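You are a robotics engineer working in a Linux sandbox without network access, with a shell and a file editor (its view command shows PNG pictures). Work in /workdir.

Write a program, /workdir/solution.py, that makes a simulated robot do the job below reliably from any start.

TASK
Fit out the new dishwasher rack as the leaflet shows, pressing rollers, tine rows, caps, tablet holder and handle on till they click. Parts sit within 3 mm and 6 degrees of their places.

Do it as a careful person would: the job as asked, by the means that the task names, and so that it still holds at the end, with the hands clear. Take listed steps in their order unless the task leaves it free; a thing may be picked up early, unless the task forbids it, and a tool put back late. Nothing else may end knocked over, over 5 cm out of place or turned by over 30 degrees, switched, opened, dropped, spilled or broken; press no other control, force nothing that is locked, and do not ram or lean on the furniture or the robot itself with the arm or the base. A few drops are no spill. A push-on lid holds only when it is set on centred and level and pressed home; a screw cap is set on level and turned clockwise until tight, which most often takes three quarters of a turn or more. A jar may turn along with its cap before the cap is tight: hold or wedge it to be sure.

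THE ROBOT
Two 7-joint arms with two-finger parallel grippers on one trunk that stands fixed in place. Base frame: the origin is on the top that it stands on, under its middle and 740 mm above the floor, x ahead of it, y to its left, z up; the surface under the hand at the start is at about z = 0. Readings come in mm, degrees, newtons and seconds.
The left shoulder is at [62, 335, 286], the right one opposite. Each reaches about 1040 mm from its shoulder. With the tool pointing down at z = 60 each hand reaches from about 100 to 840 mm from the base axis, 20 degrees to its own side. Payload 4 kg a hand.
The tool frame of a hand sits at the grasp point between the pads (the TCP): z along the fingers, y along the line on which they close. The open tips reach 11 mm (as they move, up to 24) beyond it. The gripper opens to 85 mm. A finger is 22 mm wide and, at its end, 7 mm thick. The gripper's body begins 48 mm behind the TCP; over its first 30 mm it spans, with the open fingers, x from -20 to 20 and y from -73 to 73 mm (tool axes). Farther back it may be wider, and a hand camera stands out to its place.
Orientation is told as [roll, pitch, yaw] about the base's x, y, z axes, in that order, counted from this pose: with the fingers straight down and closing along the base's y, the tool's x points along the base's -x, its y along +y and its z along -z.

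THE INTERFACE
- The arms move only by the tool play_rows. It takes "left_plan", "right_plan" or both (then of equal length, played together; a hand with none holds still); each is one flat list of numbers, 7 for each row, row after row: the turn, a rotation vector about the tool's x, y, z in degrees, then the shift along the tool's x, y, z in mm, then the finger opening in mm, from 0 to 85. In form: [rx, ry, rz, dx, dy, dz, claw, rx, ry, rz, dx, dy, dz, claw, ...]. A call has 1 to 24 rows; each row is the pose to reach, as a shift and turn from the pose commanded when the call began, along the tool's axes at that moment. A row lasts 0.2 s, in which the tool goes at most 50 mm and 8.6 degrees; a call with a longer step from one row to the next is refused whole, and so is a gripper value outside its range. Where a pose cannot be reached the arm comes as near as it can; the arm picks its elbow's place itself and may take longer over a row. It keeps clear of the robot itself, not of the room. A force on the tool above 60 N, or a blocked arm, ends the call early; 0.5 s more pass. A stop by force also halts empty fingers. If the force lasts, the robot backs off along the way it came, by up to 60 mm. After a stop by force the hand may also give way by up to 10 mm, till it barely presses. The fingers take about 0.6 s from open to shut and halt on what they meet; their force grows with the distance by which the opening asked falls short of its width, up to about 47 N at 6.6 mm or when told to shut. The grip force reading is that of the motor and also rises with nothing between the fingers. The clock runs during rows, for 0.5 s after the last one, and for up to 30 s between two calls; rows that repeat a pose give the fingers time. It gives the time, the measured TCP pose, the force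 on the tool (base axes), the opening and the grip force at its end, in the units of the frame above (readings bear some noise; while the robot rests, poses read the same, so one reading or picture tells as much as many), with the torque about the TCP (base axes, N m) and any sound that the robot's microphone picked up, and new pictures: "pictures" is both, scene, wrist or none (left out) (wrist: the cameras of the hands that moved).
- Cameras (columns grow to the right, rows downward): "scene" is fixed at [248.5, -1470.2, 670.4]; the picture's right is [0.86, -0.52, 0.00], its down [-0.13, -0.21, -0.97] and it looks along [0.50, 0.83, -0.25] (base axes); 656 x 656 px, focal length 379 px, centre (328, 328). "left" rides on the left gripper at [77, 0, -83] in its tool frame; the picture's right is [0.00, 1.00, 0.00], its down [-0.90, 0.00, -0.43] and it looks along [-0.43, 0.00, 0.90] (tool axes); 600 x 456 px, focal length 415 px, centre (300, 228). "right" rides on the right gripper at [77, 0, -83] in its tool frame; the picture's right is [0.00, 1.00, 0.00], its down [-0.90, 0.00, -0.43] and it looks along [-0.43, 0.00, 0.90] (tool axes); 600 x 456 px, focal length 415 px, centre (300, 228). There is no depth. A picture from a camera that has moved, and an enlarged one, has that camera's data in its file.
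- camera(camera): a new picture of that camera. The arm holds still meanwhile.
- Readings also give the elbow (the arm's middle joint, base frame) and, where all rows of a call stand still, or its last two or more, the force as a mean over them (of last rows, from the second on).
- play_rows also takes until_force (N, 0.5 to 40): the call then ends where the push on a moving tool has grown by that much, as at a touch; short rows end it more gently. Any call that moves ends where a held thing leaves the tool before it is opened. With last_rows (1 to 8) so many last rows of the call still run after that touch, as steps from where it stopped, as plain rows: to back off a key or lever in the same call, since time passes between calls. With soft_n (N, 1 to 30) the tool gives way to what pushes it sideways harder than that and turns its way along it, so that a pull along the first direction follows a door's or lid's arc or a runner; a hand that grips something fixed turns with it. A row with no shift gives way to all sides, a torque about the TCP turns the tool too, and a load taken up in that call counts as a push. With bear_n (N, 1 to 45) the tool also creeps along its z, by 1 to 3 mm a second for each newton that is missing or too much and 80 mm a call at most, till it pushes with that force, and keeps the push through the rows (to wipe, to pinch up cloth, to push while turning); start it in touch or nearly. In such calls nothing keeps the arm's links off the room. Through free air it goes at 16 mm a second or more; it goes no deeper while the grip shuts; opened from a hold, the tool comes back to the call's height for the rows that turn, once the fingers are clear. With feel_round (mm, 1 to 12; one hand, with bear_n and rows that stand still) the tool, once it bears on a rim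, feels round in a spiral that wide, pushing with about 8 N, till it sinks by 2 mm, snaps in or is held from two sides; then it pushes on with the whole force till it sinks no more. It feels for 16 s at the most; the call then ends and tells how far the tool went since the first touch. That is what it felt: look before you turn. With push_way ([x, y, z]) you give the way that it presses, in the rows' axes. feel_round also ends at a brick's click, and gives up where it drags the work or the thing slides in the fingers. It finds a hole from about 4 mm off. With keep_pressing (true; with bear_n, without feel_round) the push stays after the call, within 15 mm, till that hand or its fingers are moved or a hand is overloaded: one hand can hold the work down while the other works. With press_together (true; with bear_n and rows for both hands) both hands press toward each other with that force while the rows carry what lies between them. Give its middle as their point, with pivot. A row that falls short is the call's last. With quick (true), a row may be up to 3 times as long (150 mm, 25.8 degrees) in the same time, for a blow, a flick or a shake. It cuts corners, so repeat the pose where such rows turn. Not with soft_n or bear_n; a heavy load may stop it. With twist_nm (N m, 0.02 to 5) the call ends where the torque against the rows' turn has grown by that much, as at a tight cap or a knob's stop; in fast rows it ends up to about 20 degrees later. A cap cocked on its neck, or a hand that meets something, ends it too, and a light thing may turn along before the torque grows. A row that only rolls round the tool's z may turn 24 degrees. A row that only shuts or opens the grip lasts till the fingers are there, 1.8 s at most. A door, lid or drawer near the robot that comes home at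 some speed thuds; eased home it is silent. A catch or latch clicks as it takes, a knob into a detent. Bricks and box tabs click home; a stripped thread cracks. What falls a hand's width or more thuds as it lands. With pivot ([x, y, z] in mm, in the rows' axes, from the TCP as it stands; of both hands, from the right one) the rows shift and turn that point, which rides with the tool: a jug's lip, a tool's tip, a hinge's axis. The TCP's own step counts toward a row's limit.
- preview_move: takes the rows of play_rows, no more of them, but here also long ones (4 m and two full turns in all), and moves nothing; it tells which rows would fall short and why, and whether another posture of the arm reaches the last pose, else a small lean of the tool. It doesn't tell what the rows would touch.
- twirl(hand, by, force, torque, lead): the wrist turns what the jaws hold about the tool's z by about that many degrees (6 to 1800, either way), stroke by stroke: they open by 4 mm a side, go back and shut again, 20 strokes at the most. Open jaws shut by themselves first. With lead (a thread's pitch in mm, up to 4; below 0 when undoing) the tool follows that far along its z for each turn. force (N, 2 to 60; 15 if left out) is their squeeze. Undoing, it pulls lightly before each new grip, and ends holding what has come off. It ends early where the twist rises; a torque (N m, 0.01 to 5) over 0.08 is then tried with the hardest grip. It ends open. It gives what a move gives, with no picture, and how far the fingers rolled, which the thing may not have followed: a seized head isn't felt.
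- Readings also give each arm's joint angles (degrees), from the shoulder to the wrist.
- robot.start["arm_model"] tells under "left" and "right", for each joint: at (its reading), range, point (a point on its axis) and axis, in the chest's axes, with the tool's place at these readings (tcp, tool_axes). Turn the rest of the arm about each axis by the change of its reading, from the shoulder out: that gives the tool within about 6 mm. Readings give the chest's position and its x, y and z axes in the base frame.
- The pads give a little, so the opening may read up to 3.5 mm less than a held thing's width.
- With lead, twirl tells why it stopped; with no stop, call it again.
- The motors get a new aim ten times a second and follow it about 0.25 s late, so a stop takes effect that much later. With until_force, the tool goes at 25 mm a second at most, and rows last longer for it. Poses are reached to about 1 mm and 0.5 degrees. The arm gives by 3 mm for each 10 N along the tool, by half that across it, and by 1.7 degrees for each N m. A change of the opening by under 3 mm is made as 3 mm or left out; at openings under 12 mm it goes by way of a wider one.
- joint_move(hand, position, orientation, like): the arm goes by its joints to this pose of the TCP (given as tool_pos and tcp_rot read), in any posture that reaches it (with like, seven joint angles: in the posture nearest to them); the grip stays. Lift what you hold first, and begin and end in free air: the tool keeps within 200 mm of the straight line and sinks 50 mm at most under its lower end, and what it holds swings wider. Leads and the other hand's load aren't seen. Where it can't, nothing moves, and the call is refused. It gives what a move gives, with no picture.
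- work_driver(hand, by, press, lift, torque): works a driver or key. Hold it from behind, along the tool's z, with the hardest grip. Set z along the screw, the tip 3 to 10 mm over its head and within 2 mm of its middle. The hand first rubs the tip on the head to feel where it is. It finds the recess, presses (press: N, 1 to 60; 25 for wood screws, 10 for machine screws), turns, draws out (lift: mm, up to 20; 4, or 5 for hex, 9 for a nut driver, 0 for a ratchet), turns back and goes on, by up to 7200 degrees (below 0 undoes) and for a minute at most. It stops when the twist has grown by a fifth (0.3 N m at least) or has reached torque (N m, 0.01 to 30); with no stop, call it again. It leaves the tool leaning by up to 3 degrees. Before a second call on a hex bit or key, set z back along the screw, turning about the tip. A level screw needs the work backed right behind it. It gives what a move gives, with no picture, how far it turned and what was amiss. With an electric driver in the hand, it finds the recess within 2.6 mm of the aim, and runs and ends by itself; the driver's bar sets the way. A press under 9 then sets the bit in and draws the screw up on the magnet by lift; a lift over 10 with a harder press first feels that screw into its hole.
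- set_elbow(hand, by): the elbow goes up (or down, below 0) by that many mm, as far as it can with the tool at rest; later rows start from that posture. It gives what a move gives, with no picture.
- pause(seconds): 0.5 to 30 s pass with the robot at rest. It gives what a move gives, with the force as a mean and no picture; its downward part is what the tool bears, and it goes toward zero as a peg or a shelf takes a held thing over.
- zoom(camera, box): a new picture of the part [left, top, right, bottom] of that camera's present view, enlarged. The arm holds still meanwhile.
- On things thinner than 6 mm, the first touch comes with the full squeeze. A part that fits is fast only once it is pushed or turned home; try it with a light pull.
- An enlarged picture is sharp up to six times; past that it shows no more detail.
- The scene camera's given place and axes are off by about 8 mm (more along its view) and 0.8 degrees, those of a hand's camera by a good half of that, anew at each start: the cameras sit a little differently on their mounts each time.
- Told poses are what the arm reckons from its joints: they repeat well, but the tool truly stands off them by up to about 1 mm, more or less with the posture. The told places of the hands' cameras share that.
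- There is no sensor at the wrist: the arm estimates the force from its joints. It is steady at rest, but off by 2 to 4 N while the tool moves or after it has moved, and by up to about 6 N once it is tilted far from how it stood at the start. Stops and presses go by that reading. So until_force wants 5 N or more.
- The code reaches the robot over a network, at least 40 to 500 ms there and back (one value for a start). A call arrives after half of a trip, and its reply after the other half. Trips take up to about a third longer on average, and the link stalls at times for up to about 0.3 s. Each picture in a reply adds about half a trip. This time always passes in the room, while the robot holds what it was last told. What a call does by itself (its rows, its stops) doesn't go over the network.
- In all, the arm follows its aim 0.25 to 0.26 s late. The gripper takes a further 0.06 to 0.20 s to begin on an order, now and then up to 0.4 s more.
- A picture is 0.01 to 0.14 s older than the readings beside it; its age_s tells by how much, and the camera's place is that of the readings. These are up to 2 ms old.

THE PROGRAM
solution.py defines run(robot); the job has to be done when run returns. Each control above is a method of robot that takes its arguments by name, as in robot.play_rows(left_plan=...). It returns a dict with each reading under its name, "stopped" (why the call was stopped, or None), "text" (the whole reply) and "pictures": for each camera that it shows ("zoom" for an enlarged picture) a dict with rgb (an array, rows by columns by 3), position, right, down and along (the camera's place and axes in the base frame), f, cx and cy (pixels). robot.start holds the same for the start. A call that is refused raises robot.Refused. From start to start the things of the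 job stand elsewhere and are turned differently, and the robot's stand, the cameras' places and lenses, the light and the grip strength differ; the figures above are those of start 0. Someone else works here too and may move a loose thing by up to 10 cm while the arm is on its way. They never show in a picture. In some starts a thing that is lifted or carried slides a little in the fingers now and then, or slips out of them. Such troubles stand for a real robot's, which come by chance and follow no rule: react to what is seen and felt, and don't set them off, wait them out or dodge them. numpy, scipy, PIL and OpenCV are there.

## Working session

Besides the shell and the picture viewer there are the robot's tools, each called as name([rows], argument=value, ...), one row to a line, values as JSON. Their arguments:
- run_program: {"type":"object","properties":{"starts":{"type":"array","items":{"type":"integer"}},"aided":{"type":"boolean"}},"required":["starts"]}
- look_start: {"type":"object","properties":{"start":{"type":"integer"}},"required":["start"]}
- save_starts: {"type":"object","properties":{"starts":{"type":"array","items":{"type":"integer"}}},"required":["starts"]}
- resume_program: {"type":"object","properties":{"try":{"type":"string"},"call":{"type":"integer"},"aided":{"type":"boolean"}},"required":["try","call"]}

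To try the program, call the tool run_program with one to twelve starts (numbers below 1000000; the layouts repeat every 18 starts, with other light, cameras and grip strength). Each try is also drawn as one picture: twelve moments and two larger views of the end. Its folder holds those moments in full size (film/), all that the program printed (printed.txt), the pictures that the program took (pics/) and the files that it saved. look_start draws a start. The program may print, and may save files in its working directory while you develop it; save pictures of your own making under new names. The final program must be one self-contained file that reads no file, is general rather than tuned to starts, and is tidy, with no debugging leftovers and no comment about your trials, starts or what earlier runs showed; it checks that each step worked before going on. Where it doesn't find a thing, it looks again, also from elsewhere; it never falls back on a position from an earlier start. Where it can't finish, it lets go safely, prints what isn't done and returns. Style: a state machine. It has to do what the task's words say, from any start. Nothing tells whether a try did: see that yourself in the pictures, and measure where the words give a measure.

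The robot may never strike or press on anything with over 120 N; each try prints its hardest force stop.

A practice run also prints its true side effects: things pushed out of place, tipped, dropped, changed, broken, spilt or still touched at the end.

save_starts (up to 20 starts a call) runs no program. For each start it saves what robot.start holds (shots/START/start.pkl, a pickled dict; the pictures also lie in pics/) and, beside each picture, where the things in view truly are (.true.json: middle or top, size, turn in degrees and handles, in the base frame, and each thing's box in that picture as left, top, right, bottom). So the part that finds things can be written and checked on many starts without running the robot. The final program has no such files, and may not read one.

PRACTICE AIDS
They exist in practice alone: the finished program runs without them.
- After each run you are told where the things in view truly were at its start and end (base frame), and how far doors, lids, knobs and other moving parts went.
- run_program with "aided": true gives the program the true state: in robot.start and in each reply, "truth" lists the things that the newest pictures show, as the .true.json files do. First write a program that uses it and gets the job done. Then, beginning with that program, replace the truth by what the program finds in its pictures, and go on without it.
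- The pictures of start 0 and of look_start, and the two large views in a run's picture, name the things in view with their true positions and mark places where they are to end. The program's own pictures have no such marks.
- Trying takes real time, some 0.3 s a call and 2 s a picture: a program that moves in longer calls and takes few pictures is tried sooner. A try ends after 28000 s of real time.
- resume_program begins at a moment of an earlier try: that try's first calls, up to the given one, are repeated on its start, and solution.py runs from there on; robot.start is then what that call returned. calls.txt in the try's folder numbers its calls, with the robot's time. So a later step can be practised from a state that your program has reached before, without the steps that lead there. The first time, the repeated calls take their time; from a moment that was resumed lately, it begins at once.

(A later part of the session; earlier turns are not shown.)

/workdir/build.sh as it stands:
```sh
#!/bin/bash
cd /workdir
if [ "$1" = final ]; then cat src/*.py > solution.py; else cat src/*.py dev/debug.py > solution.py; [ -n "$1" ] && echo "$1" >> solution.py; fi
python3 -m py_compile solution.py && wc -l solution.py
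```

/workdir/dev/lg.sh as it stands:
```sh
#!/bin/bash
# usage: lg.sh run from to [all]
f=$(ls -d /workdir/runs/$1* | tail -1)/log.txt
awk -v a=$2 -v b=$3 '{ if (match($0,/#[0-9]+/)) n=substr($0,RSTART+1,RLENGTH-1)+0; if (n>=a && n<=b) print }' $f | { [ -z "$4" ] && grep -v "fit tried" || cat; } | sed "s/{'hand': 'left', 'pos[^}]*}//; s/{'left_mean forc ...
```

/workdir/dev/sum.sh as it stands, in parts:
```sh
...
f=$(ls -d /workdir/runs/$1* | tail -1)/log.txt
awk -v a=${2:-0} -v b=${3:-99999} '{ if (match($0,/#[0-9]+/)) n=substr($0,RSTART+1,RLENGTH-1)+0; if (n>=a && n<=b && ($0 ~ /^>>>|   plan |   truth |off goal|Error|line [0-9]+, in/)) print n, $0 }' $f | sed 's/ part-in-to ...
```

run_program(starts=[9,5,1,4,8,10,11,14], aided=true)

```text
start 9: the program ran to its end; ended at 202 s after 101 calls; force stops 0; side effects: none; picture: runs/030_start9/film.png
truly, at the start (base frame, mm): wire rack frame middle [452.0, 397.0, 44.0], turned 38.0 degrees; cutlery holder middle [663.0, 529.0, 35.0], turned 45.0 degrees; cutlery divider middle [722.0, 589.0, 45.0], turned 45.0 degrees; tine row middle [371.0, -10.0, 30.0], turned 45.0 degrees; tine row middle [334.0, 26.0, 30.0], turned 45.0 degrees; tine row middle [298.0, 63.0, 30.0], turned 45.0 degrees; tine row middle [261.0, 100.0, 30.0], turned 45.0 degrees; rack handle middle [198.0, 127.0, 15.0], turned 45.0 degrees; roller clip middle [764.0, 410.0, 21.0], turned 45.0 degrees; roller clip middle [802.0, 449.0, 21.0], turned 45.0 degrees; roller clip middle [841.0, 488.0, 21.0], turned 45.0 degrees; roller clip middle [908.0, 501.0, 13.0], turned 108.0 degrees; prong cap middle [450.0, 143.0, 7.0], turned 122.0 degrees; prong cap middle [277.0, 176.0, 11.0], turned 78.0 degrees; prong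 cap middle [378.0, 145.0, 14.0], turned 45.0 degrees; prong cap middle [397.0, 109.0, 11.0], turned -62.0 degrees
truly, at the end (base frame, mm): wire rack frame middle [453.0, 397.0, 44.0], turned 38.0 degrees; cutlery holder middle [663.0, 529.0, 35.0], turned 45.0 degrees; cutlery divider middle [722.0, 589.0, 45.0], turned 45.0 degrees; tine row middle [371.0, -10.0, 30.0], turned 45.0 degrees; tine row middle [334.0, 26.0, 30.0], turned 45.0 degrees; tine row middle [298.0, 63.0, 30.0], turned 45.0 degrees; tine row middle [261.0, 100.0, 30.0], turned 45.0 degrees; rack handle middle [198.0, 127.0, 15.0], turned 45.0 degrees; roller clip middle [764.0, 410.0, 21.0], turned 45.0 degrees; roller clip middle [802.0, 449.0, 21.0], turned 45.0 degrees; roller clip middle [841.0, 488.0, 21.0], turned 45.0 degrees; roller clip middle [908.0, 501.0, 13.0], turned 108.0 degrees; tablet holder middle [562.0, 407.0, 25.0], turned -142.0 degrees; leaflet middle [250.0, 583.0, 133.0], turned 45.0 degrees; parts tray middle [311.0, 92.0, 6.0], turned 45.0 degrees
fitted a tablet holder
the rack is fitted out

start 5: the program ran to its end; ended at 203 s after 100 calls; force stops 0; side effects: none; picture: runs/030_start5/film.png
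truly, at the start (base frame, mm): wire rack frame middle [499.0, 370.0, 44.0], turned -60.0 degrees; cutlery holder middle [650.0, 544.0, 35.0], turned 43.0 degrees; cutlery divider middle [711.0, 602.0, 45.0], turned 43.0 degrees; tine row middle [371.0, -10.0, 30.0], turned 45.0 degrees; tine row middle [334.0, 26.0, 30.0], turned 45.0 degrees; tine row middle [298.0, 63.0, 30.0], turned 45.0 degrees; tine row middle [230.0, 134.0, 13.0], turned 170.0 degrees; rack handle middle [143.0, 198.0, 9.0], turned -133.0 degrees; roller clip middle [747.0, 422.0, 21.0], turned 43.0 degrees; roller clip middle [787.0, 460.0, 21.0], turned 43.0 degrees; roller clip middle [827.0, 498.0, 21.0], turned 43.0 degrees; roller clip middle [896.0, 538.0, 13.0], turned -150.0 degrees; prong cap middle [385.0, 180.0, 11.0], turned 134.0 degrees; prong cap middle [474.0, 134.0, 7.0], turned -41.0 degrees; prong cap middle [424.0, 79.0, 11.0], turned -17.0 degrees; prong cap middle [312.0, 219.0, 11.0], turned 50.0 degrees
truly, at the end (base frame, mm): wire rack frame middle [499.0, 370.0, 44.0], turned -60.0 degrees; cutlery holder middle [650.0, 544.0, 35.0], turned 43.0 degrees; cutlery divider middle [711.0, 602.0, 45.0], turned 43.0 degrees; tine row middle [371.0, -10.0, 30.0], turned 45.0 degrees; tine row middle [334.0, 26.0, 30.0], turned 45.0 degrees; tine row middle [298.0, 63.0, 30.0], turned 45.0 degrees; tine row middle [230.0, 134.0, 13.0], turned 170.0 degrees; rack handle middle [143.0, 198.0, 9.0], turned -133.0 degrees; roller clip middle [747.0, 422.0, 21.0], turned 43.0 degrees; roller clip middle [787.0, 460.0, 21.0], turned 43.0 degrees; roller clip middle [827.0, 498.0, 21.0], turned 43.0 degrees; roller clip middle [896.0, 537.0, 13.0], turned -60.0 degrees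; prong cap middle [474.0, 134.0, 7.0], turned -41.0 degrees; prong cap middle [297.0, 266.0, 11.0], turned 122.0 degrees; tablet holder middle [494.0, 260.0, 24.0], turned 161.0 degrees; leaflet middle [263.0, 574.0, 133.0], turned 47.0 degrees
fitted a tablet holder
the rack is fitted out

start 1: the program ran to its end; ended at 176 s after 98 calls; force stops 0; side effects: none; picture: runs/030_start1/film.png
truly, at the start (base frame, mm): wire rack frame middle [493.0, 372.0, 44.0], turned 45.0 degrees; cutlery holder middle [663.0, 529.0, 35.0], turned 45.0 degrees; cutlery divider middle [723.0, 588.0, 45.0], turned 45.0 degrees; tine row middle [371.0, -11.0, 30.0], turned 45.0 degrees; tine row middle [334.0, 26.0, 30.0], turned 45.0 degrees; tine row middle [298.0, 63.0, 30.0], turned 45.0 degrees; tine row middle [273.0, 97.0, 12.0], turned -142.0 degrees; rack handle middle [122.0, 189.0, 9.0], turned 59.0 degrees; roller clip middle [764.0, 410.0, 21.0], turned 45.0 degrees; roller clip middle [803.0, 449.0, 21.0], turned 45.0 degrees; roller clip middle [841.0, 488.0, 21.0], turned 45.0 degrees; roller clip middle [962.0, 540.0, 9.0], turned 46.0 degrees; prong cap middle [443.0, 117.0, 11.0], turned 162.0 degrees; prong cap middle [350.0, 241.0, 7.0], turned 29.0 degrees; prong cap middle [420.0, 84.0, 11.0], turned -109.0 degrees; prong cap middle [340.0, 196.0, 11.0], turned 39.0 degrees
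truly, at the end (base frame, mm): wire rack frame middle [493.0, 372.0, 44.0], turned 45.0 degrees; cutlery holder middle [663.0, 529.0, 35.0], turned 45.0 degrees; cutlery divider middle [723.0, 588.0, 45.0], turned 45.0 degrees; tine row middle [334.0, 26.0, 30.0], turned 45.0 degrees; tine row middle [298.0, 63.0, 30.0], turned 45.0 degrees; tine row middle [273.0, 97.0, 12.0], turned -142.0 degrees; rack handle middle [122.0, 189.0, 9.0], turned 59.0 degrees; roller clip middle [764.0, 410.0, 21.0], turned 45.0 degrees; roller clip middle [803.0, 449.0, 21.0], turned 45.0 degrees; roller clip middle [841.0, 488.0, 21.0], turned 45.0 degrees; roller clip middle [962.0, 540.0, 9.0], turned 46.0 degrees; prong cap middle [443.0, 117.0, 11.0], turned 162.0 degrees; prong cap middle [350.0, 241.0, 7.0], turned 29.0 degrees; prong cap middle [295.0, 258.0, 11.0], turned 127.0 degrees; tablet holder middle [600.0, 395.0, 24.0], turned 175.0 degrees; leaflet middle [300.0, 556.0, 133.0], turned 35.0 degrees
fitted a tablet holder
the rack is fitted out

start 4: the program ran to its end; ended at 235 s after 104 calls; force stops 0; side effects: none; picture: runs/030_start4/film.png
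truly, at the start (base frame, mm): wire rack frame middle [517.0, 381.0, 44.0], turned 126.0 degrees; cutlery holder middle [667.0, 516.0, 35.0], turned 45.0 degrees; cutlery divider middle [727.0, 575.0, 45.0], turned 45.0 degrees; tine row middle [371.0, -11.0, 30.0], turned 45.0 degrees; tine row middle [334.0, 26.0, 30.0], turned 45.0 degrees; tine row middle [298.0, 63.0, 30.0], turned 45.0 degrees; tine row middle [237.0, 124.0, 12.0], turned 108.0 degrees; rack handle middle [339.0, 293.0, 9.0], turned -43.0 degrees; roller clip middle [767.0, 397.0, 21.0], turned 45.0 degrees; roller clip middle [806.0, 436.0, 21.0], turned 45.0 degrees; roller clip middle [845.0, 475.0, 21.0], turned 45.0 degrees; roller clip middle [884.0, 513.0, 21.0], turned 45.0 degrees; prong cap middle [467.0, 95.0, 11.0], turned -48.0 degrees; prong cap middle [318.0, 185.0, 11.0], turned -108.0 degrees; prong cap middle [482.0, 72.0, 11.0], turned -144.0 degrees; prong cap middle [415.0, 140.0, 11.0], turned -11.0 degrees
truly, at the end (base frame, mm): wire rack frame middle [517.0, 380.0, 44.0], turned 126.0 degrees; cutlery holder middle [667.0, 516.0, 35.0], turned 45.0 degrees; cutlery divider middle [727.0, 575.0, 45.0], turned 45.0 degrees; tine row middle [371.0, -11.0, 30.0], turned 45.0 degrees; tine row middle [334.0, 26.0, 30.0], turned 45.0 degrees; tine row middle [298.0, 63.0, 30.0], turned 45.0 degrees; tine row middle [237.0, 124.0, 12.0], turned 108.0 degrees; rack handle middle [339.0, 293.0, 9.0], turned -43.0 degrees; roller clip middle [767.0, 397.0, 21.0], turned 45.0 degrees; roller clip middle [806.0, 436.0, 21.0], turned 45.0 degrees; roller clip middle [845.0, 475.0, 21.0], turned 45.0 degrees; roller clip middle [884.0, 513.0, 21.0], turned 45.0 degrees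; tablet holder middle [511.0, 490.0, 24.0], turned 159.0 degrees; leaflet middle [246.0, 570.0, 133.0], turned 42.0 degrees; parts tray middle [311.0, 92.0, 6.0], turned 45.0 degrees; parts tray middle [760.0, 524.0, 6.0], turned 45.0 degrees
fitted a tablet holder
the rack is fitted out

start 8: the program ran to its end; ended at 201 s after 96 calls; force stops 0; side effects: none; picture: runs/030_start8/film.png
truly, at the start (base frame, mm): wire rack frame middle [529.0, 311.0, 44.0], turned 124.0 degrees; cutlery holder middle [630.0, 514.0, 35.0], turned 49.0 degrees; cutlery divider middle [685.0, 577.0, 45.0], turned 49.0 degrees; tine row middle [366.0, 1.0, 30.0], turned 49.0 degrees; tine row middle [327.0, 35.0, 30.0], turned 49.0 degrees; tine row middle [287.0, 69.0, 30.0], turned 49.0 degrees; tine row middle [248.0, 103.0, 30.0], turned 49.0 degrees; rack handle middle [224.0, 138.0, 13.0], turned -119.0 degrees; roller clip middle [738.0, 402.0, 21.0], turned 49.0 degrees; roller clip middle [774.0, 443.0, 21.0], turned 49.0 degrees; roller clip middle [810.0, 485.0, 21.0], turned 49.0 degrees; roller clip middle [805.0, 707.0, 9.0], turned -109.0 degrees; prong cap middle [455.0, 107.0, 11.0], turned 151.0 degrees; prong cap middle [277.0, 189.0, 11.0], turned -106.0 degrees; prong cap middle [373.0, 175.0, 11.0], turned 6.0 degrees; prong cap middle [290.0, 232.0, 11.0], turned -61.0 degrees
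truly, at the end (base frame, mm): wire rack frame middle [528.0, 311.0, 44.0], turned 124.0 degrees; cutlery holder middle [630.0, 514.0, 35.0], turned 49.0 degrees; cutlery divider middle [685.0, 577.0, 45.0], turned 49.0 degrees; tine row middle [366.0, 1.0, 30.0], turned 49.0 degrees; tine row middle [327.0, 35.0, 30.0], turned 49.0 degrees; tine row middle [287.0, 69.0, 30.0], turned 49.0 degrees; tine row middle [248.0, 103.0, 30.0], turned 49.0 degrees; rack handle middle [224.0, 138.0, 13.0], turned -119.0 degrees; roller clip middle [738.0, 402.0, 21.0], turned 49.0 degrees; roller clip middle [774.0, 443.0, 21.0], turned 49.0 degrees; roller clip middle [810.0, 485.0, 21.0], turned 49.0 degrees; roller clip middle [805.0, 707.0, 9.0], turned -109.0 degrees; prong cap middle [455.0, 107.0, 11.0], turned 151.0 degrees; prong cap middle [373.0, 175.0, 11.0], turned 6.0 degrees; tablet holder middle [526.0, 421.0, 24.0], turned 34.0 degrees; parts tray middle [299.0, 99.0, 6.0], turned 49.0 degrees
fitted a tablet holder
the rack is fitted out

start 10: the program ran to its end; ended at 194 s after 99 calls; force stops 0; side effects: none; picture: runs/030_start10/film.png
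truly, at the start (base frame, mm): wire rack frame middle [501.0, 337.0, 44.0], turned 49.0 degrees; cutlery holder middle [657.0, 528.0, 35.0], turned 46.0 degrees; cutlery divider middle [715.0, 589.0, 45.0], turned 46.0 degrees; tine row middle [371.0, -10.0, 30.0], turned 45.0 degrees; tine row middle [334.0, 26.0, 30.0], turned 45.0 degrees; tine row middle [298.0, 63.0, 30.0], turned 45.0 degrees; tine row middle [261.0, 100.0, 30.0], turned 45.0 degrees; rack handle middle [198.0, 127.0, 15.0], turned 45.0 degrees; roller clip middle [759.0, 411.0, 21.0], turned 46.0 degrees; roller clip middle [797.0, 451.0, 21.0], turned 46.0 degrees; roller clip middle [836.0, 490.0, 21.0], turned 46.0 degrees; roller clip middle [921.0, 595.0, 9.0], turned -102.0 degrees; prong cap middle [374.0, 141.0, 11.0], turned -139.0 degrees; prong cap middle [302.0, 196.0, 11.0], turned -101.0 degrees; prong cap middle [342.0, 154.0, 11.0], turned -31.0 degrees; prong cap middle [319.0, 240.0, 11.0], turned -154.0 degrees
truly, at the end (base frame, mm): wire rack frame middle [500.0, 337.0, 44.0], turned 49.0 degrees; cutlery holder middle [657.0, 528.0, 35.0], turned 46.0 degrees; cutlery divider middle [715.0, 589.0, 45.0], turned 46.0 degrees; tine row middle [371.0, -10.0, 30.0], turned 45.0 degrees; tine row middle [334.0, 26.0, 30.0], turned 45.0 degrees; tine row middle [298.0, 63.0, 30.0], turned 45.0 degrees; tine row middle [261.0, 100.0, 30.0], turned 45.0 degrees; rack handle middle [198.0, 127.0, 15.0], turned 45.0 degrees; roller clip middle [759.0, 411.0, 21.0], turned 46.0 degrees; roller clip middle [797.0, 451.0, 21.0], turned 46.0 degrees; roller clip middle [836.0, 490.0, 21.0], turned 46.0 degrees; roller clip middle [921.0, 595.0, 9.0], turned -102.0 degrees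; prong cap middle [319.0, 240.0, 11.0], turned -154.0 degrees; tablet holder middle [606.0, 367.0, 24.0], turned 7.0 degrees; leaflet middle [290.0, 536.0, 133.0], turned 47.0 degrees; parts tray middle [311.0, 92.0, 6.0], turned 45.0 degrees
fitted a tablet holder
the rack is fitted out

start 11: the program ran to its end; ended at 188 s after 98 calls; force stops 0; side effects: none; picture: runs/030_start11/film.png
truly, at the start (base frame, mm): wire rack frame middle [535.0, 329.0, 44.0], turned 142.0 degrees; cutlery holder middle [645.0, 532.0, 35.0], turned 40.0 degrees; cutlery divider middle [710.0, 585.0, 45.0], turned 40.0 degrees; tine row middle [371.0, -10.0, 30.0], turned 45.0 degrees; tine row middle [334.0, 26.0, 30.0], turned 45.0 degrees; tine row middle [298.0, 63.0, 30.0], turned 45.0 degrees; tine row middle [261.0, 100.0, 30.0], turned 45.0 degrees; rack handle middle [324.0, 297.0, 9.0], turned -25.0 degrees; roller clip middle [734.0, 404.0, 21.0], turned 40.0 degrees; roller clip middle [776.0, 439.0, 21.0], turned 40.0 degrees; roller clip middle [818.0, 474.0, 21.0], turned 40.0 degrees; roller clip middle [989.0, 564.0, 9.0], turned -176.0 degrees; prong cap middle [421.0, 131.0, 11.0], turned -81.0 degrees; prong cap middle [414.0, 110.0, 14.0], turned 45.0 degrees; prong cap middle [490.0, 71.0, 11.0], turned 142.0 degrees; prong cap middle [451.0, 111.0, 11.0], turned -140.0 degrees
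truly, at the end (base frame, mm): wire rack frame middle [535.0, 329.0, 44.0], turned 142.0 degrees; cutlery holder middle [645.0, 532.0, 35.0], turned 40.0 degrees; cutlery divider middle [710.0, 585.0, 45.0], turned 40.0 degrees; tine row middle [371.0, -10.0, 30.0], turned 45.0 degrees; tine row middle [334.0, 26.0, 30.0], turned 45.0 degrees; tine row middle [261.0, 100.0, 30.0], turned 45.0 degrees; rack handle middle [324.0, 297.0, 9.0], turned -25.0 degrees; roller clip middle [734.0, 404.0, 21.0], turned 40.0 degrees; roller clip middle [776.0, 439.0, 21.0], turned 40.0 degrees; roller clip middle [818.0, 474.0, 21.0], turned 40.0 degrees; roller clip middle [989.0, 564.0, 9.0], turned -176.0 degrees; tablet holder middle [499.0, 433.0, 24.0], turned 36.0 degrees; parts tray middle [311.0, 92.0, 6.0], turned 45.0 degrees; leaflet middle [285.0, 555.0, 133.0], turned 46.0 degrees
fitted a tablet holder
the rack is fitted out

start 14: the program ran to its end; ended at 227 s after 103 calls; force stops 0; side effects: none; picture: runs/030_start14/film.png
truly, at the start (base frame, mm): wire rack frame middle [469.0, 400.0, 44.0], turned 45.0 degrees; cutlery holder middle [663.0, 529.0, 35.0], turned 45.0 degrees; cutlery divider middle [722.0, 589.0, 45.0], turned 45.0 degrees; tine row middle [363.0, -4.0, 30.0], turned 46.0 degrees; tine row middle [325.0, 33.0, 30.0], turned 46.0 degrees; tine row middle [288.0, 69.0, 30.0], turned 46.0 degrees; tine row middle [228.0, 103.0, 12.0], turned -119.0 degrees; rack handle middle [187.0, 132.0, 15.0], turned 46.0 degrees; roller clip middle [764.0, 410.0, 21.0], turned 45.0 degrees; roller clip middle [802.0, 449.0, 21.0], turned 45.0 degrees; roller clip middle [841.0, 488.0, 21.0], turned 45.0 degrees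; prong cap middle [475.0, 85.0, 11.0], turned -66.0 degrees; prong cap middle [445.0, 51.0, 11.0], turned -118.0 degrees; prong cap middle [367.0, 152.0, 14.0], turned 46.0 degrees; prong cap middle [435.0, 90.0, 11.0], turned -58.0 degrees; prong cap middle [406.0, 198.0, 7.0], turned -36.0 degrees
truly, at the end (base frame, mm): wire rack frame middle [468.0, 400.0, 44.0], turned 45.0 degrees; cutlery holder middle [663.0, 529.0, 35.0], turned 45.0 degrees; cutlery divider middle [722.0, 589.0, 45.0], turned 45.0 degrees; tine row middle [363.0, -4.0, 30.0], turned 46.0 degrees; tine row middle [325.0, 33.0, 30.0], turned 46.0 degrees; tine row middle [288.0, 69.0, 30.0], turned 46.0 degrees; tine row middle [228.0, 103.0, 12.0], turned -119.0 degrees; rack handle middle [187.0, 132.0, 15.0], turned 46.0 degrees; roller clip middle [764.0, 410.0, 21.0], turned 45.0 degrees; roller clip middle [802.0, 449.0, 21.0], turned 45.0 degrees; roller clip middle [841.0, 488.0, 21.0], turned 45.0 degrees; tablet holder middle [575.0, 422.0, 24.0], turned -163.0 degrees; leaflet middle [273.0, 564.0, 133.0], turned 48.0 degrees; parts tray middle [301.0, 98.0, 6.0], turned 46.0 degrees
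fitted a tablet holder
the rack is fitted out
```

```bash
cd /workdir; for s in 9 5 1 4 8 10 11 14; do echo "--- $s: $(grep -E '^== ' runs/030_start$s/log.txt | awk '{print $2}' | tr '\n' ' ' | sed 's/.*grasp//')"; grep -E "plan |off goal|snap" runs/030_start$s/log.txt | sed 's/ \+/ /g; s/part-in-tool.*//' | cut -c1-130 | uniq; done; dev/lg.sh 030_start9 75 101 | grep -v "fit \|join\|camera"
```

```text
--- 9:  carry align press_on judge release verify tamp count choose check finish 
 plan S1.8 h0 37u/0>37u/0 g46,46 
 off goal j [-0.5 -0.3 8.1 0.1 -0.2 -0.1] 
 #89 play n=2 p[561.8 407.8 61.7] F[-2.9 1.2 27.6] w23.1/3 {'heard': 'snap'}
--- 5:  carry align press_on judge release verify tamp count choose check finish 
 plan S0.6 h0 15u/0>14u/0 g46,44 
 off goal j [-0.3 -0.4 6.3 0.1 -0.2 0.2] 
 #89 play n=2 p[494.4 259.8 61.7] F[-2. 0. 24.] w24.5/6 {'heard': 'snap'}
--- 1:  carry align press_on judge release verify tamp count choose check finish 
 plan S0.6 h0 15u/0>15u/0 g46,46 
 off goal j [ 0.8 -0.3 6.3 0.3 0.5 -0. ] 
 #87 play n=2 p[600.1 395.1 61.8] F[-3.8 0.1 18.6] w23.6/7 {'heard': 'snap'}
--- 4:  carry align press_on judge release verify tamp count choose check finish 
 plan S3.1 h0 45d/0>45d/0 g46,46 
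 off goal j [-0.1 0.1 5.5 0.2 0.5 -0.5] 
 #93 play n=2 p[511.4 491. 61.1] F[-2. -2.2 22.2] w23.3/2 {'heard': 'snap'}
--- 8:  carry align press_on judge release verify tamp count choose check finish 
 plan S1.0 h0 22u/0>22u/0 g46,44 
 off goal j [ 0. 0.4 5.9 -0.1 -0.3 -0.3] 
 #85 play n=2 p[527.5 421.2 62. ] F[-4.2 1. 17.1] w26.8/1 {'heard': 'snap'}
--- 10:  carry align press_on judge release verify tamp count choose check finish 
 plan S1.5 h0 22u/0>22u/0 g46,46 
 off goal j [ 0.3 0.2 4.5 0.1 -1.2 0.1] 
 #88 play n=2 p[606.3 366.8 61.1] F[-1.2 -0.7 15.1] w26.9/1 {'heard': 'snap'}
--- 11:  carry align press_on judge release verify tamp count choose check finish 
 plan S0.6 h0 15u/0>14u/0 g46,44 
 off goal j [ 0.1 0.6 5.3 -0. 0. 0. ] 
 #86 play n=2 p[499.3 432.1 61.3] F[-2.9 1. 23.6] w26.0/2 {'heard': 'snap'}
--- 14:  carry align press_on judge release verify tamp count choose check finish 
 plan S1.6 h0 30u/0>30u/0 g46,46 
 off goal j [ 0.2 -0.2 6.6 0.1 -0.1 0. ] 
 #91 play n=2 p[576.9 420.7 61.8] F[-5.7 -1.8 21.5] w26.0/1 {'heard': 'snap'}
 truth wire rack frame [109.2 9.1 -14.2] 0 mine 1 [0.0, 88.0]
== tamp #75 t=165 cpu=19
 #76 play n=1 p[564. 438.7 120.9] F[-0.4 1.2 -0.3] w26.5/0 
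 #77 play n=2 p[563.7 439.6 130.7] F[-0.3 -0.4 -0.7] w26.5/0 
 #79 play u7 n=8 p[560.1 407.5 93.5] F[ 0.3 -0.1 0.3] w26.5/0 
 #80 play u7 n=6 p[560.9 407.5 70.4] F[-0.4 1.6 1.4] w26.5/0 
 #81 play u7 n=11 p[561.5 407.6 67.6] F[-2.4 1.1 1. ] w26.5/0 TOUCH row 6
 #82 play n=2 p[561.4 407.5 67.5] F[-3.2 1.8 5.5] w26.5/0 
 #83 play n=2 p[561.3 407.5 67.5] F[-2.8 1.4 8.8] w26.5/0 
 #84 play n=2 p[561.4 407.6 67.3] F[-4.4 1. 13.9] w26.8/2 
 #85 play n=2 p[561.8 407.7 67.3] F[-5.4 0.8 17.7] w26.8/2 
 #86 play n=2 p[562. 407.8 65. ] F[-4.3 2.3 19. ] w23.1/2 
 #87 play n=2 p[562. 407.8 64.9] F[-5.1 2.1 23.2] w23.1/3 
 #88 play n=2 p[561.9 408. 64.7] F[-5.3 1.2 26. ] w23.7/3 
 #89 play n=2 p[561.8 407.8 61.7] F[-2.9 1.2 27.6] w23.1/3 {'heard': 'snap'}
 #90 play n=2 p[561.5 408. 61.9] F[ 1.4 1.8 11.8] w22.4/0 
 #91 play n=2 p[559.2 409.5 62.2] F[ 0. 0.5 -0.2] w26.0/0 {'stopped': 'stopped in row 2 (left hand): the held thing left the tool; the commanded pose is now the measured one'}
 #92 play n=1 p[559.7 409.3 62.1] F[ 0.4 0.4 -0.2] w26.0/0 
 #93 play n=5 p[559.8 409.2 87.3] F[-1.1 1.7 -0.9] w26.0/0 
 #94 play n=3 p[559.8 409.3 122.2] F[-0.4 0.2 0.4] w26.0/0 
 #95 play n=1 p[559.7 409.3 121.9] F[-0.3 0.2 0.6] w85.3/0 
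== count #95 t=192 cpu=19
>>> fitted a tablet holder
 truth wire rack frame [108. 10.1 -20.2] 0 mine 0 [0.0, 88.0]
== choose #95 t=192 cpu=19
== check #95 t=192 cpu=19
== finish #100 t=200 cpu=20
>>> the rack is fitted out
 #101 play n=2 p[383.8 329.2 249.7] F[-1.5 1.1 -2.8] w85.3/0 
```

```bash
cd /workdir && ./build.sh STOP=0 && df -h . | tail -1 && du -sh runs
```

```text
2268 solution.py
/dev/vda        252G  2.1G   80G   3% /
513M	runs
```

run_program(starts=[19,22,26,28,29,32,33,35], aided=true)

```text
start 19: the program ran to its end; ended at 2728 s after 1393 calls; force stops 0; side effects: none; picture: runs/031_start19/film.png
truly, at the start (base frame, mm): wire rack frame middle [493.0, 372.0, 44.0], turned 45.0 degrees; cutlery holder middle [663.0, 529.0, 35.0], turned 45.0 degrees; cutlery divider middle [723.0, 588.0, 45.0], turned 45.0 degrees; tine row middle [371.0, -11.0, 30.0], turned 45.0 degrees; tine row middle [334.0, 26.0, 30.0], turned 45.0 degrees; tine row middle [298.0, 63.0, 30.0], turned 45.0 degrees; tine row middle [273.0, 97.0, 12.0], turned -142.0 degrees; rack handle middle [122.0, 189.0, 9.0], turned 59.0 degrees; roller clip middle [764.0, 410.0, 21.0], turned 45.0 degrees; roller clip middle [803.0, 449.0, 21.0], turned 45.0 degrees; roller clip middle [841.0, 488.0, 21.0], turned 45.0 degrees; roller clip middle [962.0, 540.0, 9.0], turned 46.0 degrees; prong cap middle [443.0, 117.0, 11.0], turned 162.0 degrees; prong cap middle [350.0, 241.0, 7.0], turned 29.0 degrees; prong cap middle [420.0, 84.0, 11.0], turned -109.0 degrees; prong cap middle [295.0, 258.0, 11.0], turned 127.0 degrees
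truly, at the end (base frame, mm): wire rack frame middle [490.0, 377.0, 44.0], turned 43.0 degrees; cutlery holder middle [532.0, 468.0, 41.0], turned 43.0 degrees; tine row middle [440.0, 364.0, 36.0], turned 43.0 degrees; tine row middle [470.0, 332.0, 36.0], turned 43.0 degrees; tine row middle [500.0, 299.0, 36.0], turned 43.0 degrees; tine row middle [410.0, 396.0, 36.0], turned -137.0 degrees; rack handle middle [560.0, 302.0, 63.0], turned 43.0 degrees; roller clip middle [422.0, 227.0, 19.0], turned 43.0 degrees; roller clip middle [332.0, 323.0, 19.0], turned 43.0 degrees; roller clip middle [644.0, 433.0, 19.0], turned -135.0 degrees; tablet holder middle [598.0, 396.0, 24.0], turned 173.0 degrees; parts tray middle [311.0, 92.0, 6.0], turned 45.0 degrees; leaflet middle [300.0, 556.0, 133.0], turned 35.0 degrees
roller clip: it did not go on its seat
fitted a roller clip
fitted a roller clip
roller clip: it slid in the fingers
fitted a roller clip
fitted a roller clip
fitted a tine row
fitted a tine row
fitted a tine row
fitted a tine row
fitted a prong cap
fitted a prong cap
prong cap: it did not go on its seat
prong cap: it did not go on its seat
prong cap: it lies otherwise than it seemed
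fitted a prong cap
fitted a prong cap
fitted a prong cap
fitted a prong cap
fitted a tablet holder
fitted a cutlery holder
fitted a cutlery divider
fitted a handle
the rack is fitted out

start 22: the program ran to its end; ended at 2491 s after 1244 calls; force stops 0; side effects: none; picture: runs/031_start22/film.png
truly, at the start (base frame, mm): wire rack frame middle [517.0, 381.0, 44.0], turned 126.0 degrees; cutlery holder middle [667.0, 516.0, 35.0], turned 45.0 degrees; cutlery divider middle [727.0, 575.0, 45.0], turned 45.0 degrees; tine row middle [371.0, -11.0, 30.0], turned 45.0 degrees; tine row middle [334.0, 26.0, 30.0], turned 45.0 degrees; tine row middle [298.0, 63.0, 30.0], turned 45.0 degrees; tine row middle [237.0, 124.0, 12.0], turned 108.0 degrees; rack handle middle [339.0, 293.0, 9.0], turned -43.0 degrees; roller clip middle [767.0, 397.0, 21.0], turned 45.0 degrees; roller clip middle [806.0, 436.0, 21.0], turned 45.0 degrees; roller clip middle [845.0, 475.0, 21.0], turned 45.0 degrees; roller clip middle [884.0, 513.0, 21.0], turned 45.0 degrees; prong cap middle [467.0, 95.0, 11.0], turned -48.0 degrees; prong cap middle [318.0, 185.0, 11.0], turned -108.0 degrees; prong cap middle [482.0, 72.0, 11.0], turned -144.0 degrees; prong cap middle [415.0, 140.0, 11.0], turned -11.0 degrees
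truly, at the end (base frame, mm): wire rack frame middle [518.0, 380.0, 44.0], turned 126.0 degrees; cutlery holder middle [434.0, 432.0, 41.0], turned -54.0 degrees; cutlery divider middle [433.0, 432.0, 55.0], turned 126.0 degrees; tine row middle [525.0, 330.0, 36.0], turned 126.0 degrees; tine row middle [561.0, 356.0, 36.0], turned 126.0 degrees; tine row middle [596.0, 382.0, 36.0], turned 126.0 degrees; tine row middle [490.0, 304.0, 36.0], turned -54.0 degrees; rack handle middle [601.0, 441.0, 63.0], turned 126.0 degrees; roller clip middle [659.0, 295.0, 19.0], turned 126.0 degrees; roller clip middle [553.0, 217.0, 19.0], turned 126.0 degrees; roller clip middle [480.0, 541.0, 19.0], turned -54.0 degrees; roller clip middle [374.0, 463.0, 19.0], turned -54.0 degrees; prong cap middle [424.0, 329.0, 87.0], turned 155.0 degrees; prong cap middle [504.0, 219.0, 87.0], turned -84.0 degrees; prong cap middle [404.0, 357.0, 87.0], turned 171.0 degrees; prong cap middle [464.0, 274.0, 87.0], turned -114.0 degrees
fitted a roller clip
fitted a roller clip
fitted a roller clip
fitted a roller clip
fitted a tine row
fitted a tine row
fitted a tine row
fitted a tine row
fitted a prong cap
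fitted a prong cap
fitted a prong cap
fitted a prong cap
fitted a prong cap
fitted a prong cap
fitted a tablet holder
fitted a cutlery holder
fitted a cutlery divider
fitted a handle
the rack is fitted out

start 26: the program ran to its end; ended at 2522 s after 1340 calls; force stops 0; side effects: none; picture: runs/031_start26/film.png
truly, at the start (base frame, mm): wire rack frame middle [529.0, 311.0, 44.0], turned 124.0 degrees; cutlery holder middle [630.0, 514.0, 35.0], turned 49.0 degrees; cutlery divider middle [685.0, 577.0, 45.0], turned 49.0 degrees; tine row middle [366.0, 1.0, 30.0], turned 49.0 degrees; tine row middle [327.0, 35.0, 30.0], turned 49.0 degrees; tine row middle [287.0, 69.0, 30.0], turned 49.0 degrees; tine row middle [248.0, 103.0, 30.0], turned 49.0 degrees; rack handle middle [224.0, 138.0, 13.0], turned -119.0 degrees; roller clip middle [738.0, 402.0, 21.0], turned 49.0 degrees; roller clip middle [774.0, 443.0, 21.0], turned 49.0 degrees; roller clip middle [810.0, 485.0, 21.0], turned 49.0 degrees; roller clip middle [805.0, 707.0, 9.0], turned -109.0 degrees; prong cap middle [455.0, 107.0, 11.0], turned 151.0 degrees; prong cap middle [277.0, 189.0, 11.0], turned -106.0 degrees; prong cap middle [373.0, 175.0, 11.0], turned 6.0 degrees; prong cap middle [290.0, 232.0, 11.0], turned -61.0 degrees
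truly, at the end (base frame, mm): wire rack frame middle [534.0, 309.0, 44.0], turned 125.0 degrees; cutlery holder middle [451.0, 362.0, 41.0], turned -55.0 degrees; cutlery divider middle [450.0, 362.0, 55.0], turned 124.0 degrees; tine row middle [504.0, 233.0, 36.0], turned 125.0 degrees; tine row middle [540.0, 258.0, 36.0], turned 125.0 degrees; tine row middle [576.0, 283.0, 36.0], turned 125.0 degrees; tine row middle [613.0, 308.0, 36.0], turned 125.0 degrees; rack handle middle [619.0, 367.0, 63.0], turned 125.0 degrees; roller clip middle [673.0, 220.0, 19.0], turned 124.0 degrees; roller clip middle [565.0, 145.0, 19.0], turned 125.0 degrees; roller clip middle [501.0, 470.0, 19.0], turned -56.0 degrees; roller clip middle [392.0, 395.0, 19.0], turned 124.0 degrees; prong cap middle [420.0, 288.0, 87.0], turned 49.0 degrees; prong cap middle [459.0, 232.0, 87.0], turned 138.0 degrees; prong cap middle [439.0, 260.0, 87.0], turned 64.0 degrees; prong cap middle [478.0, 204.0, 87.0], turned 139.0 degrees
fitted a roller clip
fitted a roller clip
fitted a roller clip
fitted a roller clip
fitted a tine row
fitted a tine row
fitted a tine row
fitted a tine row
fitted a prong cap
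prong cap: no way to take it was found
fitted a prong cap
fitted a prong cap
fitted a prong cap
fitted a prong cap
fitted a prong cap
fitted a tablet holder
fitted a cutlery holder
fitted a cutlery divider
fitted a handle
the rack is fitted out

start 28: the program ran to its end; ended at 2594 s after 1223 calls; force stops 0; side effects: none; picture: runs/031_start28/film.png
truly, at the start (base frame, mm): wire rack frame middle [501.0, 337.0, 44.0], turned 49.0 degrees; cutlery holder middle [657.0, 528.0, 35.0], turned 46.0 degrees; cutlery divider middle [715.0, 589.0, 45.0], turned 46.0 degrees; tine row middle [371.0, -10.0, 30.0], turned 45.0 degrees; tine row middle [334.0, 26.0, 30.0], turned 45.0 degrees; tine row middle [298.0, 63.0, 30.0], turned 45.0 degrees; tine row middle [261.0, 100.0, 30.0], turned 45.0 degrees; rack handle middle [198.0, 127.0, 15.0], turned 45.0 degrees; roller clip middle [759.0, 411.0, 21.0], turned 46.0 degrees; roller clip middle [797.0, 451.0, 21.0], turned 46.0 degrees; roller clip middle [836.0, 490.0, 21.0], turned 46.0 degrees; roller clip middle [921.0, 595.0, 9.0], turned -102.0 degrees; prong cap middle [374.0, 141.0, 11.0], turned -139.0 degrees; prong cap middle [302.0, 196.0, 11.0], turned -101.0 degrees; prong cap middle [342.0, 154.0, 11.0], turned -31.0 degrees; prong cap middle [319.0, 240.0, 11.0], turned -154.0 degrees
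truly, at the end (base frame, mm): wire rack frame middle [501.0, 336.0, 44.0], turned 48.0 degrees; cutlery holder middle [534.0, 430.0, 41.0], turned 48.0 degrees; cutlery divider middle [534.0, 431.0, 55.0], turned 49.0 degrees; tine row middle [420.0, 348.0, 36.0], turned 48.0 degrees; tine row middle [453.0, 319.0, 36.0], turned 48.0 degrees; tine row middle [486.0, 290.0, 36.0], turned 48.0 degrees; tine row middle [519.0, 260.0, 36.0], turned 48.0 degrees; rack handle middle [578.0, 268.0, 63.0], turned 48.0 degrees; roller clip middle [448.0, 180.0, 19.0], turned 48.0 degrees; roller clip middle [349.0, 268.0, 19.0], turned 48.0 degrees; roller clip middle [650.0, 408.0, 19.0], turned -132.0 degrees; roller clip middle [551.0, 495.0, 19.0], turned 48.0 degrees; prong cap middle [454.0, 443.0, 87.0], turned 94.0 degrees; prong cap middle [409.0, 392.0, 87.0], turned -42.0 degrees; prong cap middle [431.0, 417.0, 87.0], turned -57.0 degrees; prong cap middle [363.0, 341.0, 87.0], turned 77.0 degrees
roller clip: it did not go on its seat
fitted a roller clip
fitted a roller clip
roller clip: it slid in the fingers
fitted a roller clip
fitted a roller clip
fitted a tine row
fitted a tine row
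fitted a tine row
fitted a tine row
fitted a prong cap
fitted a prong cap
fitted a prong cap
fitted a prong cap
fitted a prong cap
fitted a prong cap
fitted a tablet holder
fitted a cutlery holder
fitted a cutlery divider
fitted a handle
the rack is fitted out

start 29: the program ran to its end; ended at 2617 s after 1384 calls; force stops 0; side effects: none; picture: runs/031_start29/film.png
truly, at the start (base frame, mm): wire rack frame middle [535.0, 329.0, 44.0], turned 142.0 degrees; cutlery holder middle [645.0, 532.0, 35.0], turned 40.0 degrees; cutlery divider middle [710.0, 585.0, 45.0], turned 40.0 degrees; tine row middle [371.0, -11.0, 30.0], turned 45.0 degrees; tine row middle [334.0, 26.0, 30.0], turned 45.0 degrees; tine row middle [298.0, 63.0, 30.0], turned 45.0 degrees; tine row middle [261.0, 100.0, 30.0], turned 45.0 degrees; rack handle middle [324.0, 297.0, 9.0], turned -25.0 degrees; roller clip middle [734.0, 404.0, 21.0], turned 40.0 degrees; roller clip middle [776.0, 439.0, 21.0], turned 40.0 degrees; roller clip middle [819.0, 474.0, 21.0], turned 40.0 degrees; roller clip middle [989.0, 564.0, 9.0], turned -176.0 degrees; prong cap middle [421.0, 131.0, 11.0], turned -81.0 degrees; prong cap middle [414.0, 110.0, 14.0], turned 45.0 degrees; prong cap middle [268.0, 235.0, 11.0], turned -91.0 degrees; prong cap middle [490.0, 71.0, 11.0], turned 142.0 degrees
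truly, at the end (base frame, mm): wire rack frame middle [530.0, 330.0, 44.0], turned 141.0 degrees; cutlery holder middle [436.0, 357.0, 41.0], turned 141.0 degrees; cutlery divider middle [436.0, 357.0, 55.0], turned -39.0 degrees; tine row middle [522.0, 249.0, 36.0], turned 141.0 degrees; tine row middle [550.0, 283.0, 36.0], turned 141.0 degrees; tine row middle [578.0, 317.0, 36.0], turned 141.0 degrees; tine row middle [605.0, 351.0, 36.0], turned 141.0 degrees; rack handle middle [595.0, 410.0, 63.0], turned 141.0 degrees; roller clip middle [689.0, 284.0, 19.0], turned 141.0 degrees; roller clip middle [606.0, 181.0, 19.0], turned 142.0 degrees; roller clip middle [452.0, 475.0, 19.0], turned -39.0 degrees; roller clip middle [369.0, 372.0, 19.0], turned 141.0 degrees; prong cap middle [479.0, 235.0, 87.0], turned -113.0 degrees; prong cap middle [559.0, 171.0, 87.0], turned 6.0 degrees; prong cap middle [506.0, 213.0, 87.0], turned 82.0 degrees; prong cap middle [426.0, 277.0, 87.0], turned 79.0 degrees
fitted a roller clip
fitted a roller clip
fitted a roller clip
roller clip: it slid in the fingers
fitted a roller clip
fitted a tine row
fitted a tine row
fitted a tine row
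fitted a tine row
fitted a prong cap
fitted a prong cap
fitted a prong cap
fitted a prong cap
fitted a prong cap
fitted a prong cap
fitted a tablet holder
fitted a cutlery holder
cutlery divider: it did not go on its seat
cutlery divider: it did not go on its seat
cutlery divider: it did not go on its seat
cutlery divider: it did not go on its seat
cutlery divider: it did not go on its seat
cutlery divider: it did not go on its seat
cutlery divider: it has moved
cutlery divider: it is not where it was seen
fitted a cutlery divider
fitted a handle
the rack is fitted out

start 32: the program ran to its end; ended at 2152 s after 1153 calls; force stops 0; side effects: none; picture: runs/031_start32/film.png
truly, at the start (base frame, mm): wire rack frame middle [469.0, 400.0, 44.0], turned 45.0 degrees; cutlery holder middle [663.0, 529.0, 35.0], turned 45.0 degrees; cutlery divider middle [722.0, 589.0, 45.0], turned 45.0 degrees; tine row middle [363.0, -4.0, 30.0], turned 46.0 degrees; tine row middle [325.0, 33.0, 30.0], turned 46.0 degrees; tine row middle [288.0, 69.0, 30.0], turned 46.0 degrees; tine row middle [228.0, 103.0, 12.0], turned -119.0 degrees; rack handle middle [187.0, 132.0, 15.0], turned 46.0 degrees; roller clip middle [764.0, 410.0, 21.0], turned 45.0 degrees; roller clip middle [802.0, 449.0, 21.0], turned 45.0 degrees; roller clip middle [841.0, 488.0, 21.0], turned 45.0 degrees; roller clip middle [755.0, 708.0, 21.0], turned -11.0 degrees; prong cap middle [475.0, 85.0, 11.0], turned -66.0 degrees; prong cap middle [445.0, 51.0, 11.0], turned -118.0 degrees; prong cap middle [367.0, 152.0, 14.0], turned 46.0 degrees; prong cap middle [435.0, 90.0, 11.0], turned -58.0 degrees
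truly, at the end (base frame, mm): wire rack frame middle [469.0, 400.0, 44.0], turned 45.0 degrees; cutlery holder middle [507.0, 492.0, 41.0], turned 45.0 degrees; cutlery divider middle [507.0, 492.0, 55.0], turned 45.0 degrees; tine row middle [421.0, 386.0, 36.0], turned -135.0 degrees; tine row middle [452.0, 355.0, 36.0], turned 45.0 degrees; tine row middle [483.0, 323.0, 36.0], turned 45.0 degrees; tine row middle [390.0, 417.0, 36.0], turned -135.0 degrees; rack handle middle [542.0, 327.0, 63.0], turned 45.0 degrees; roller clip middle [407.0, 248.0, 19.0], turned 45.0 degrees; roller clip middle [314.0, 342.0, 19.0], turned -136.0 degrees; roller clip middle [529.0, 556.0, 19.0], turned -136.0 degrees; roller clip middle [622.0, 462.0, 19.0], turned -136.0 degrees; prong cap middle [429.0, 510.0, 87.0], turned 16.0 degrees; prong cap middle [405.0, 486.0, 87.0], turned -61.0 degrees; prong cap middle [380.0, 462.0, 87.0], turned -29.0 degrees; prong cap middle [356.0, 438.0, 87.0], turned -60.0 degrees
fitted a roller clip
fitted a roller clip
fitted a roller clip
fitted a roller clip
fitted a tine row
fitted a tine row
fitted a tine row
fitted a tine row
fitted a prong cap
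fitted a prong cap
fitted a prong cap
fitted a prong cap
fitted a prong cap
fitted a prong cap
fitted a tablet holder
fitted a cutlery holder
fitted a cutlery divider
fitted a handle
the rack is fitted out

start 33: the program ran to its end; ended at 2465 s after 1329 calls; force stops 0; side effects: none; picture: runs/031_start33/film.png
truly, at the start (base frame, mm): wire rack frame middle [465.0, 382.0, 44.0], turned 52.0 degrees; cutlery holder middle [663.0, 529.0, 35.0], turned 45.0 degrees; cutlery divider middle [722.0, 589.0, 45.0], turned 45.0 degrees; tine row middle [371.0, -10.0, 30.0], turned 45.0 degrees; tine row middle [334.0, 26.0, 30.0], turned 45.0 degrees; tine row middle [298.0, 63.0, 30.0], turned 45.0 degrees; tine row middle [261.0, 100.0, 30.0], turned 45.0 degrees; rack handle middle [118.0, 202.0, 9.0], turned 150.0 degrees; roller clip middle [764.0, 410.0, 21.0], turned 45.0 degrees; roller clip middle [802.0, 449.0, 21.0], turned 45.0 degrees; roller clip middle [841.0, 488.0, 21.0], turned 45.0 degrees; roller clip middle [842.0, 686.0, 9.0], turned -144.0 degrees; prong cap middle [373.0, 185.0, 11.0], turned -136.0 degrees; prong cap middle [422.0, 12.0, 11.0], turned -172.0 degrees; prong cap middle [351.0, 160.0, 11.0], turned -42.0 degrees; prong cap middle [408.0, 123.0, 11.0], turned -151.0 degrees
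truly, at the end (base frame, mm): wire rack frame middle [468.0, 381.0, 44.0], turned 52.0 degrees; cutlery holder middle [495.0, 477.0, 41.0], turned 52.0 degrees; cutlery divider middle [496.0, 478.0, 55.0], turned 52.0 degrees; tine row middle [386.0, 388.0, 36.0], turned 52.0 degrees; tine row middle [421.0, 361.0, 36.0], turned 52.0 degrees; tine row middle [456.0, 333.0, 36.0], turned 52.0 degrees; tine row middle [490.0, 306.0, 36.0], turned 52.0 degrees; rack handle middle [549.0, 318.0, 63.0], turned -128.0 degrees; roller clip middle [425.0, 222.0, 19.0], turned 52.0 degrees; roller clip middle [321.0, 303.0, 19.0], turned -129.0 degrees; roller clip middle [611.0, 462.0, 19.0], turned -128.0 degrees; roller clip middle [507.0, 543.0, 19.0], turned 52.0 degrees; prong cap middle [372.0, 431.0, 87.0], turned -9.0 degrees; prong cap middle [330.0, 377.0, 87.0], turned -24.0 degrees; prong cap middle [351.0, 404.0, 87.0], turned 67.0 degrees; prong cap middle [392.0, 457.0, 87.0], turned -37.0 degrees
fitted a roller clip
fitted a roller clip
fitted a roller clip
fitted a roller clip
fitted a tine row
fitted a tine row
fitted a tine row
fitted a tine row
prong cap: it lies otherwise than it seemed
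fitted a prong cap
fitted a prong cap
fitted a prong cap
fitted a prong cap
fitted a prong cap
fitted a prong cap
fitted a tablet holder
fitted a cutlery holder
fitted a cutlery divider
handle: it is not home
handle: it is not where it was seen
fitted a handle
the rack is fitted out

start 35: the program ran to its end; ended at 2606 s after 1370 calls; force stops 0; side effects: none; picture: runs/031_start35/film.png
truly, at the start (base frame, mm): wire rack frame middle [512.0, 335.0, 44.0], turned 124.0 degrees; cutlery holder middle [630.0, 536.0, 35.0], turned 43.0 degrees; cutlery divider middle [691.0, 594.0, 45.0], turned 43.0 degrees; tine row middle [371.0, -10.0, 30.0], turned 45.0 degrees; tine row middle [334.0, 26.0, 30.0], turned 45.0 degrees; tine row middle [294.0, 46.0, 12.0], turned -136.0 degrees; tine row middle [261.0, 100.0, 30.0], turned 45.0 degrees; rack handle middle [198.0, 127.0, 15.0], turned 45.0 degrees; roller clip middle [727.0, 414.0, 21.0], turned 43.0 degrees; roller clip middle [767.0, 452.0, 21.0], turned 43.0 degrees; roller clip middle [807.0, 490.0, 21.0], turned 43.0 degrees; roller clip middle [765.0, 758.0, 9.0], turned 7.0 degrees; prong cap middle [338.0, 255.0, 7.0], turned 128.0 degrees; prong cap middle [327.0, 190.0, 11.0], turned -170.0 degrees; prong cap middle [291.0, 175.0, 11.0], turned 18.0 degrees; prong cap middle [421.0, 88.0, 11.0], turned 118.0 degrees
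truly, at the end (base frame, mm): wire rack frame middle [507.0, 334.0, 44.0], turned 123.0 degrees; cutlery holder middle [426.0, 390.0, 41.0], turned -57.0 degrees; cutlery divider middle [426.0, 390.0, 55.0], turned 123.0 degrees; tine row middle [511.0, 283.0, 36.0], turned 123.0 degrees; tine row middle [548.0, 307.0, 36.0], turned 123.0 degrees; tine row middle [474.0, 259.0, 36.0], turned -57.0 degrees; tine row middle [585.0, 331.0, 36.0], turned 123.0 degrees; rack handle middle [594.0, 390.0, 63.0], turned 123.0 degrees; roller clip middle [643.0, 241.0, 19.0], turned 122.0 degrees; roller clip middle [532.0, 169.0, 19.0], turned 123.0 degrees; roller clip middle [479.0, 496.0, 19.0], turned -57.0 degrees; roller clip middle [368.0, 425.0, 19.0], turned 122.0 degrees; prong cap middle [429.0, 259.0, 87.0], turned 93.0 degrees; prong cap middle [410.0, 288.0, 87.0], turned 18.0 degrees; prong cap middle [466.0, 202.0, 87.0], turned 79.0 degrees; prong cap middle [447.0, 231.0, 87.0], turned 63.0 degrees
fitted a roller clip
fitted a roller clip
fitted a roller clip
roller clip: it did not go on its seat
roller clip: it slid in the fingers
roller clip: it did not go on its seat
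roller clip: it slid in the fingers
roller clip: it did not go on its seat
roller clip: it slid in the fingers
roller clip: it did not go on its seat
roller clip: it slid in the fingers
fitted a roller clip
fitted a tine row
fitted a tine row
tine row: it did not go on its seat
tine row: it did not go on its seat
fitted a tine row
fitted a tine row
fitted a prong cap
fitted a prong cap
fitted a prong cap
fitted a prong cap
fitted a prong cap
fitted a prong cap
fitted a tablet holder
fitted a cutlery holder
fitted a cutlery divider
fitted a handle
the rack is fitted out
```

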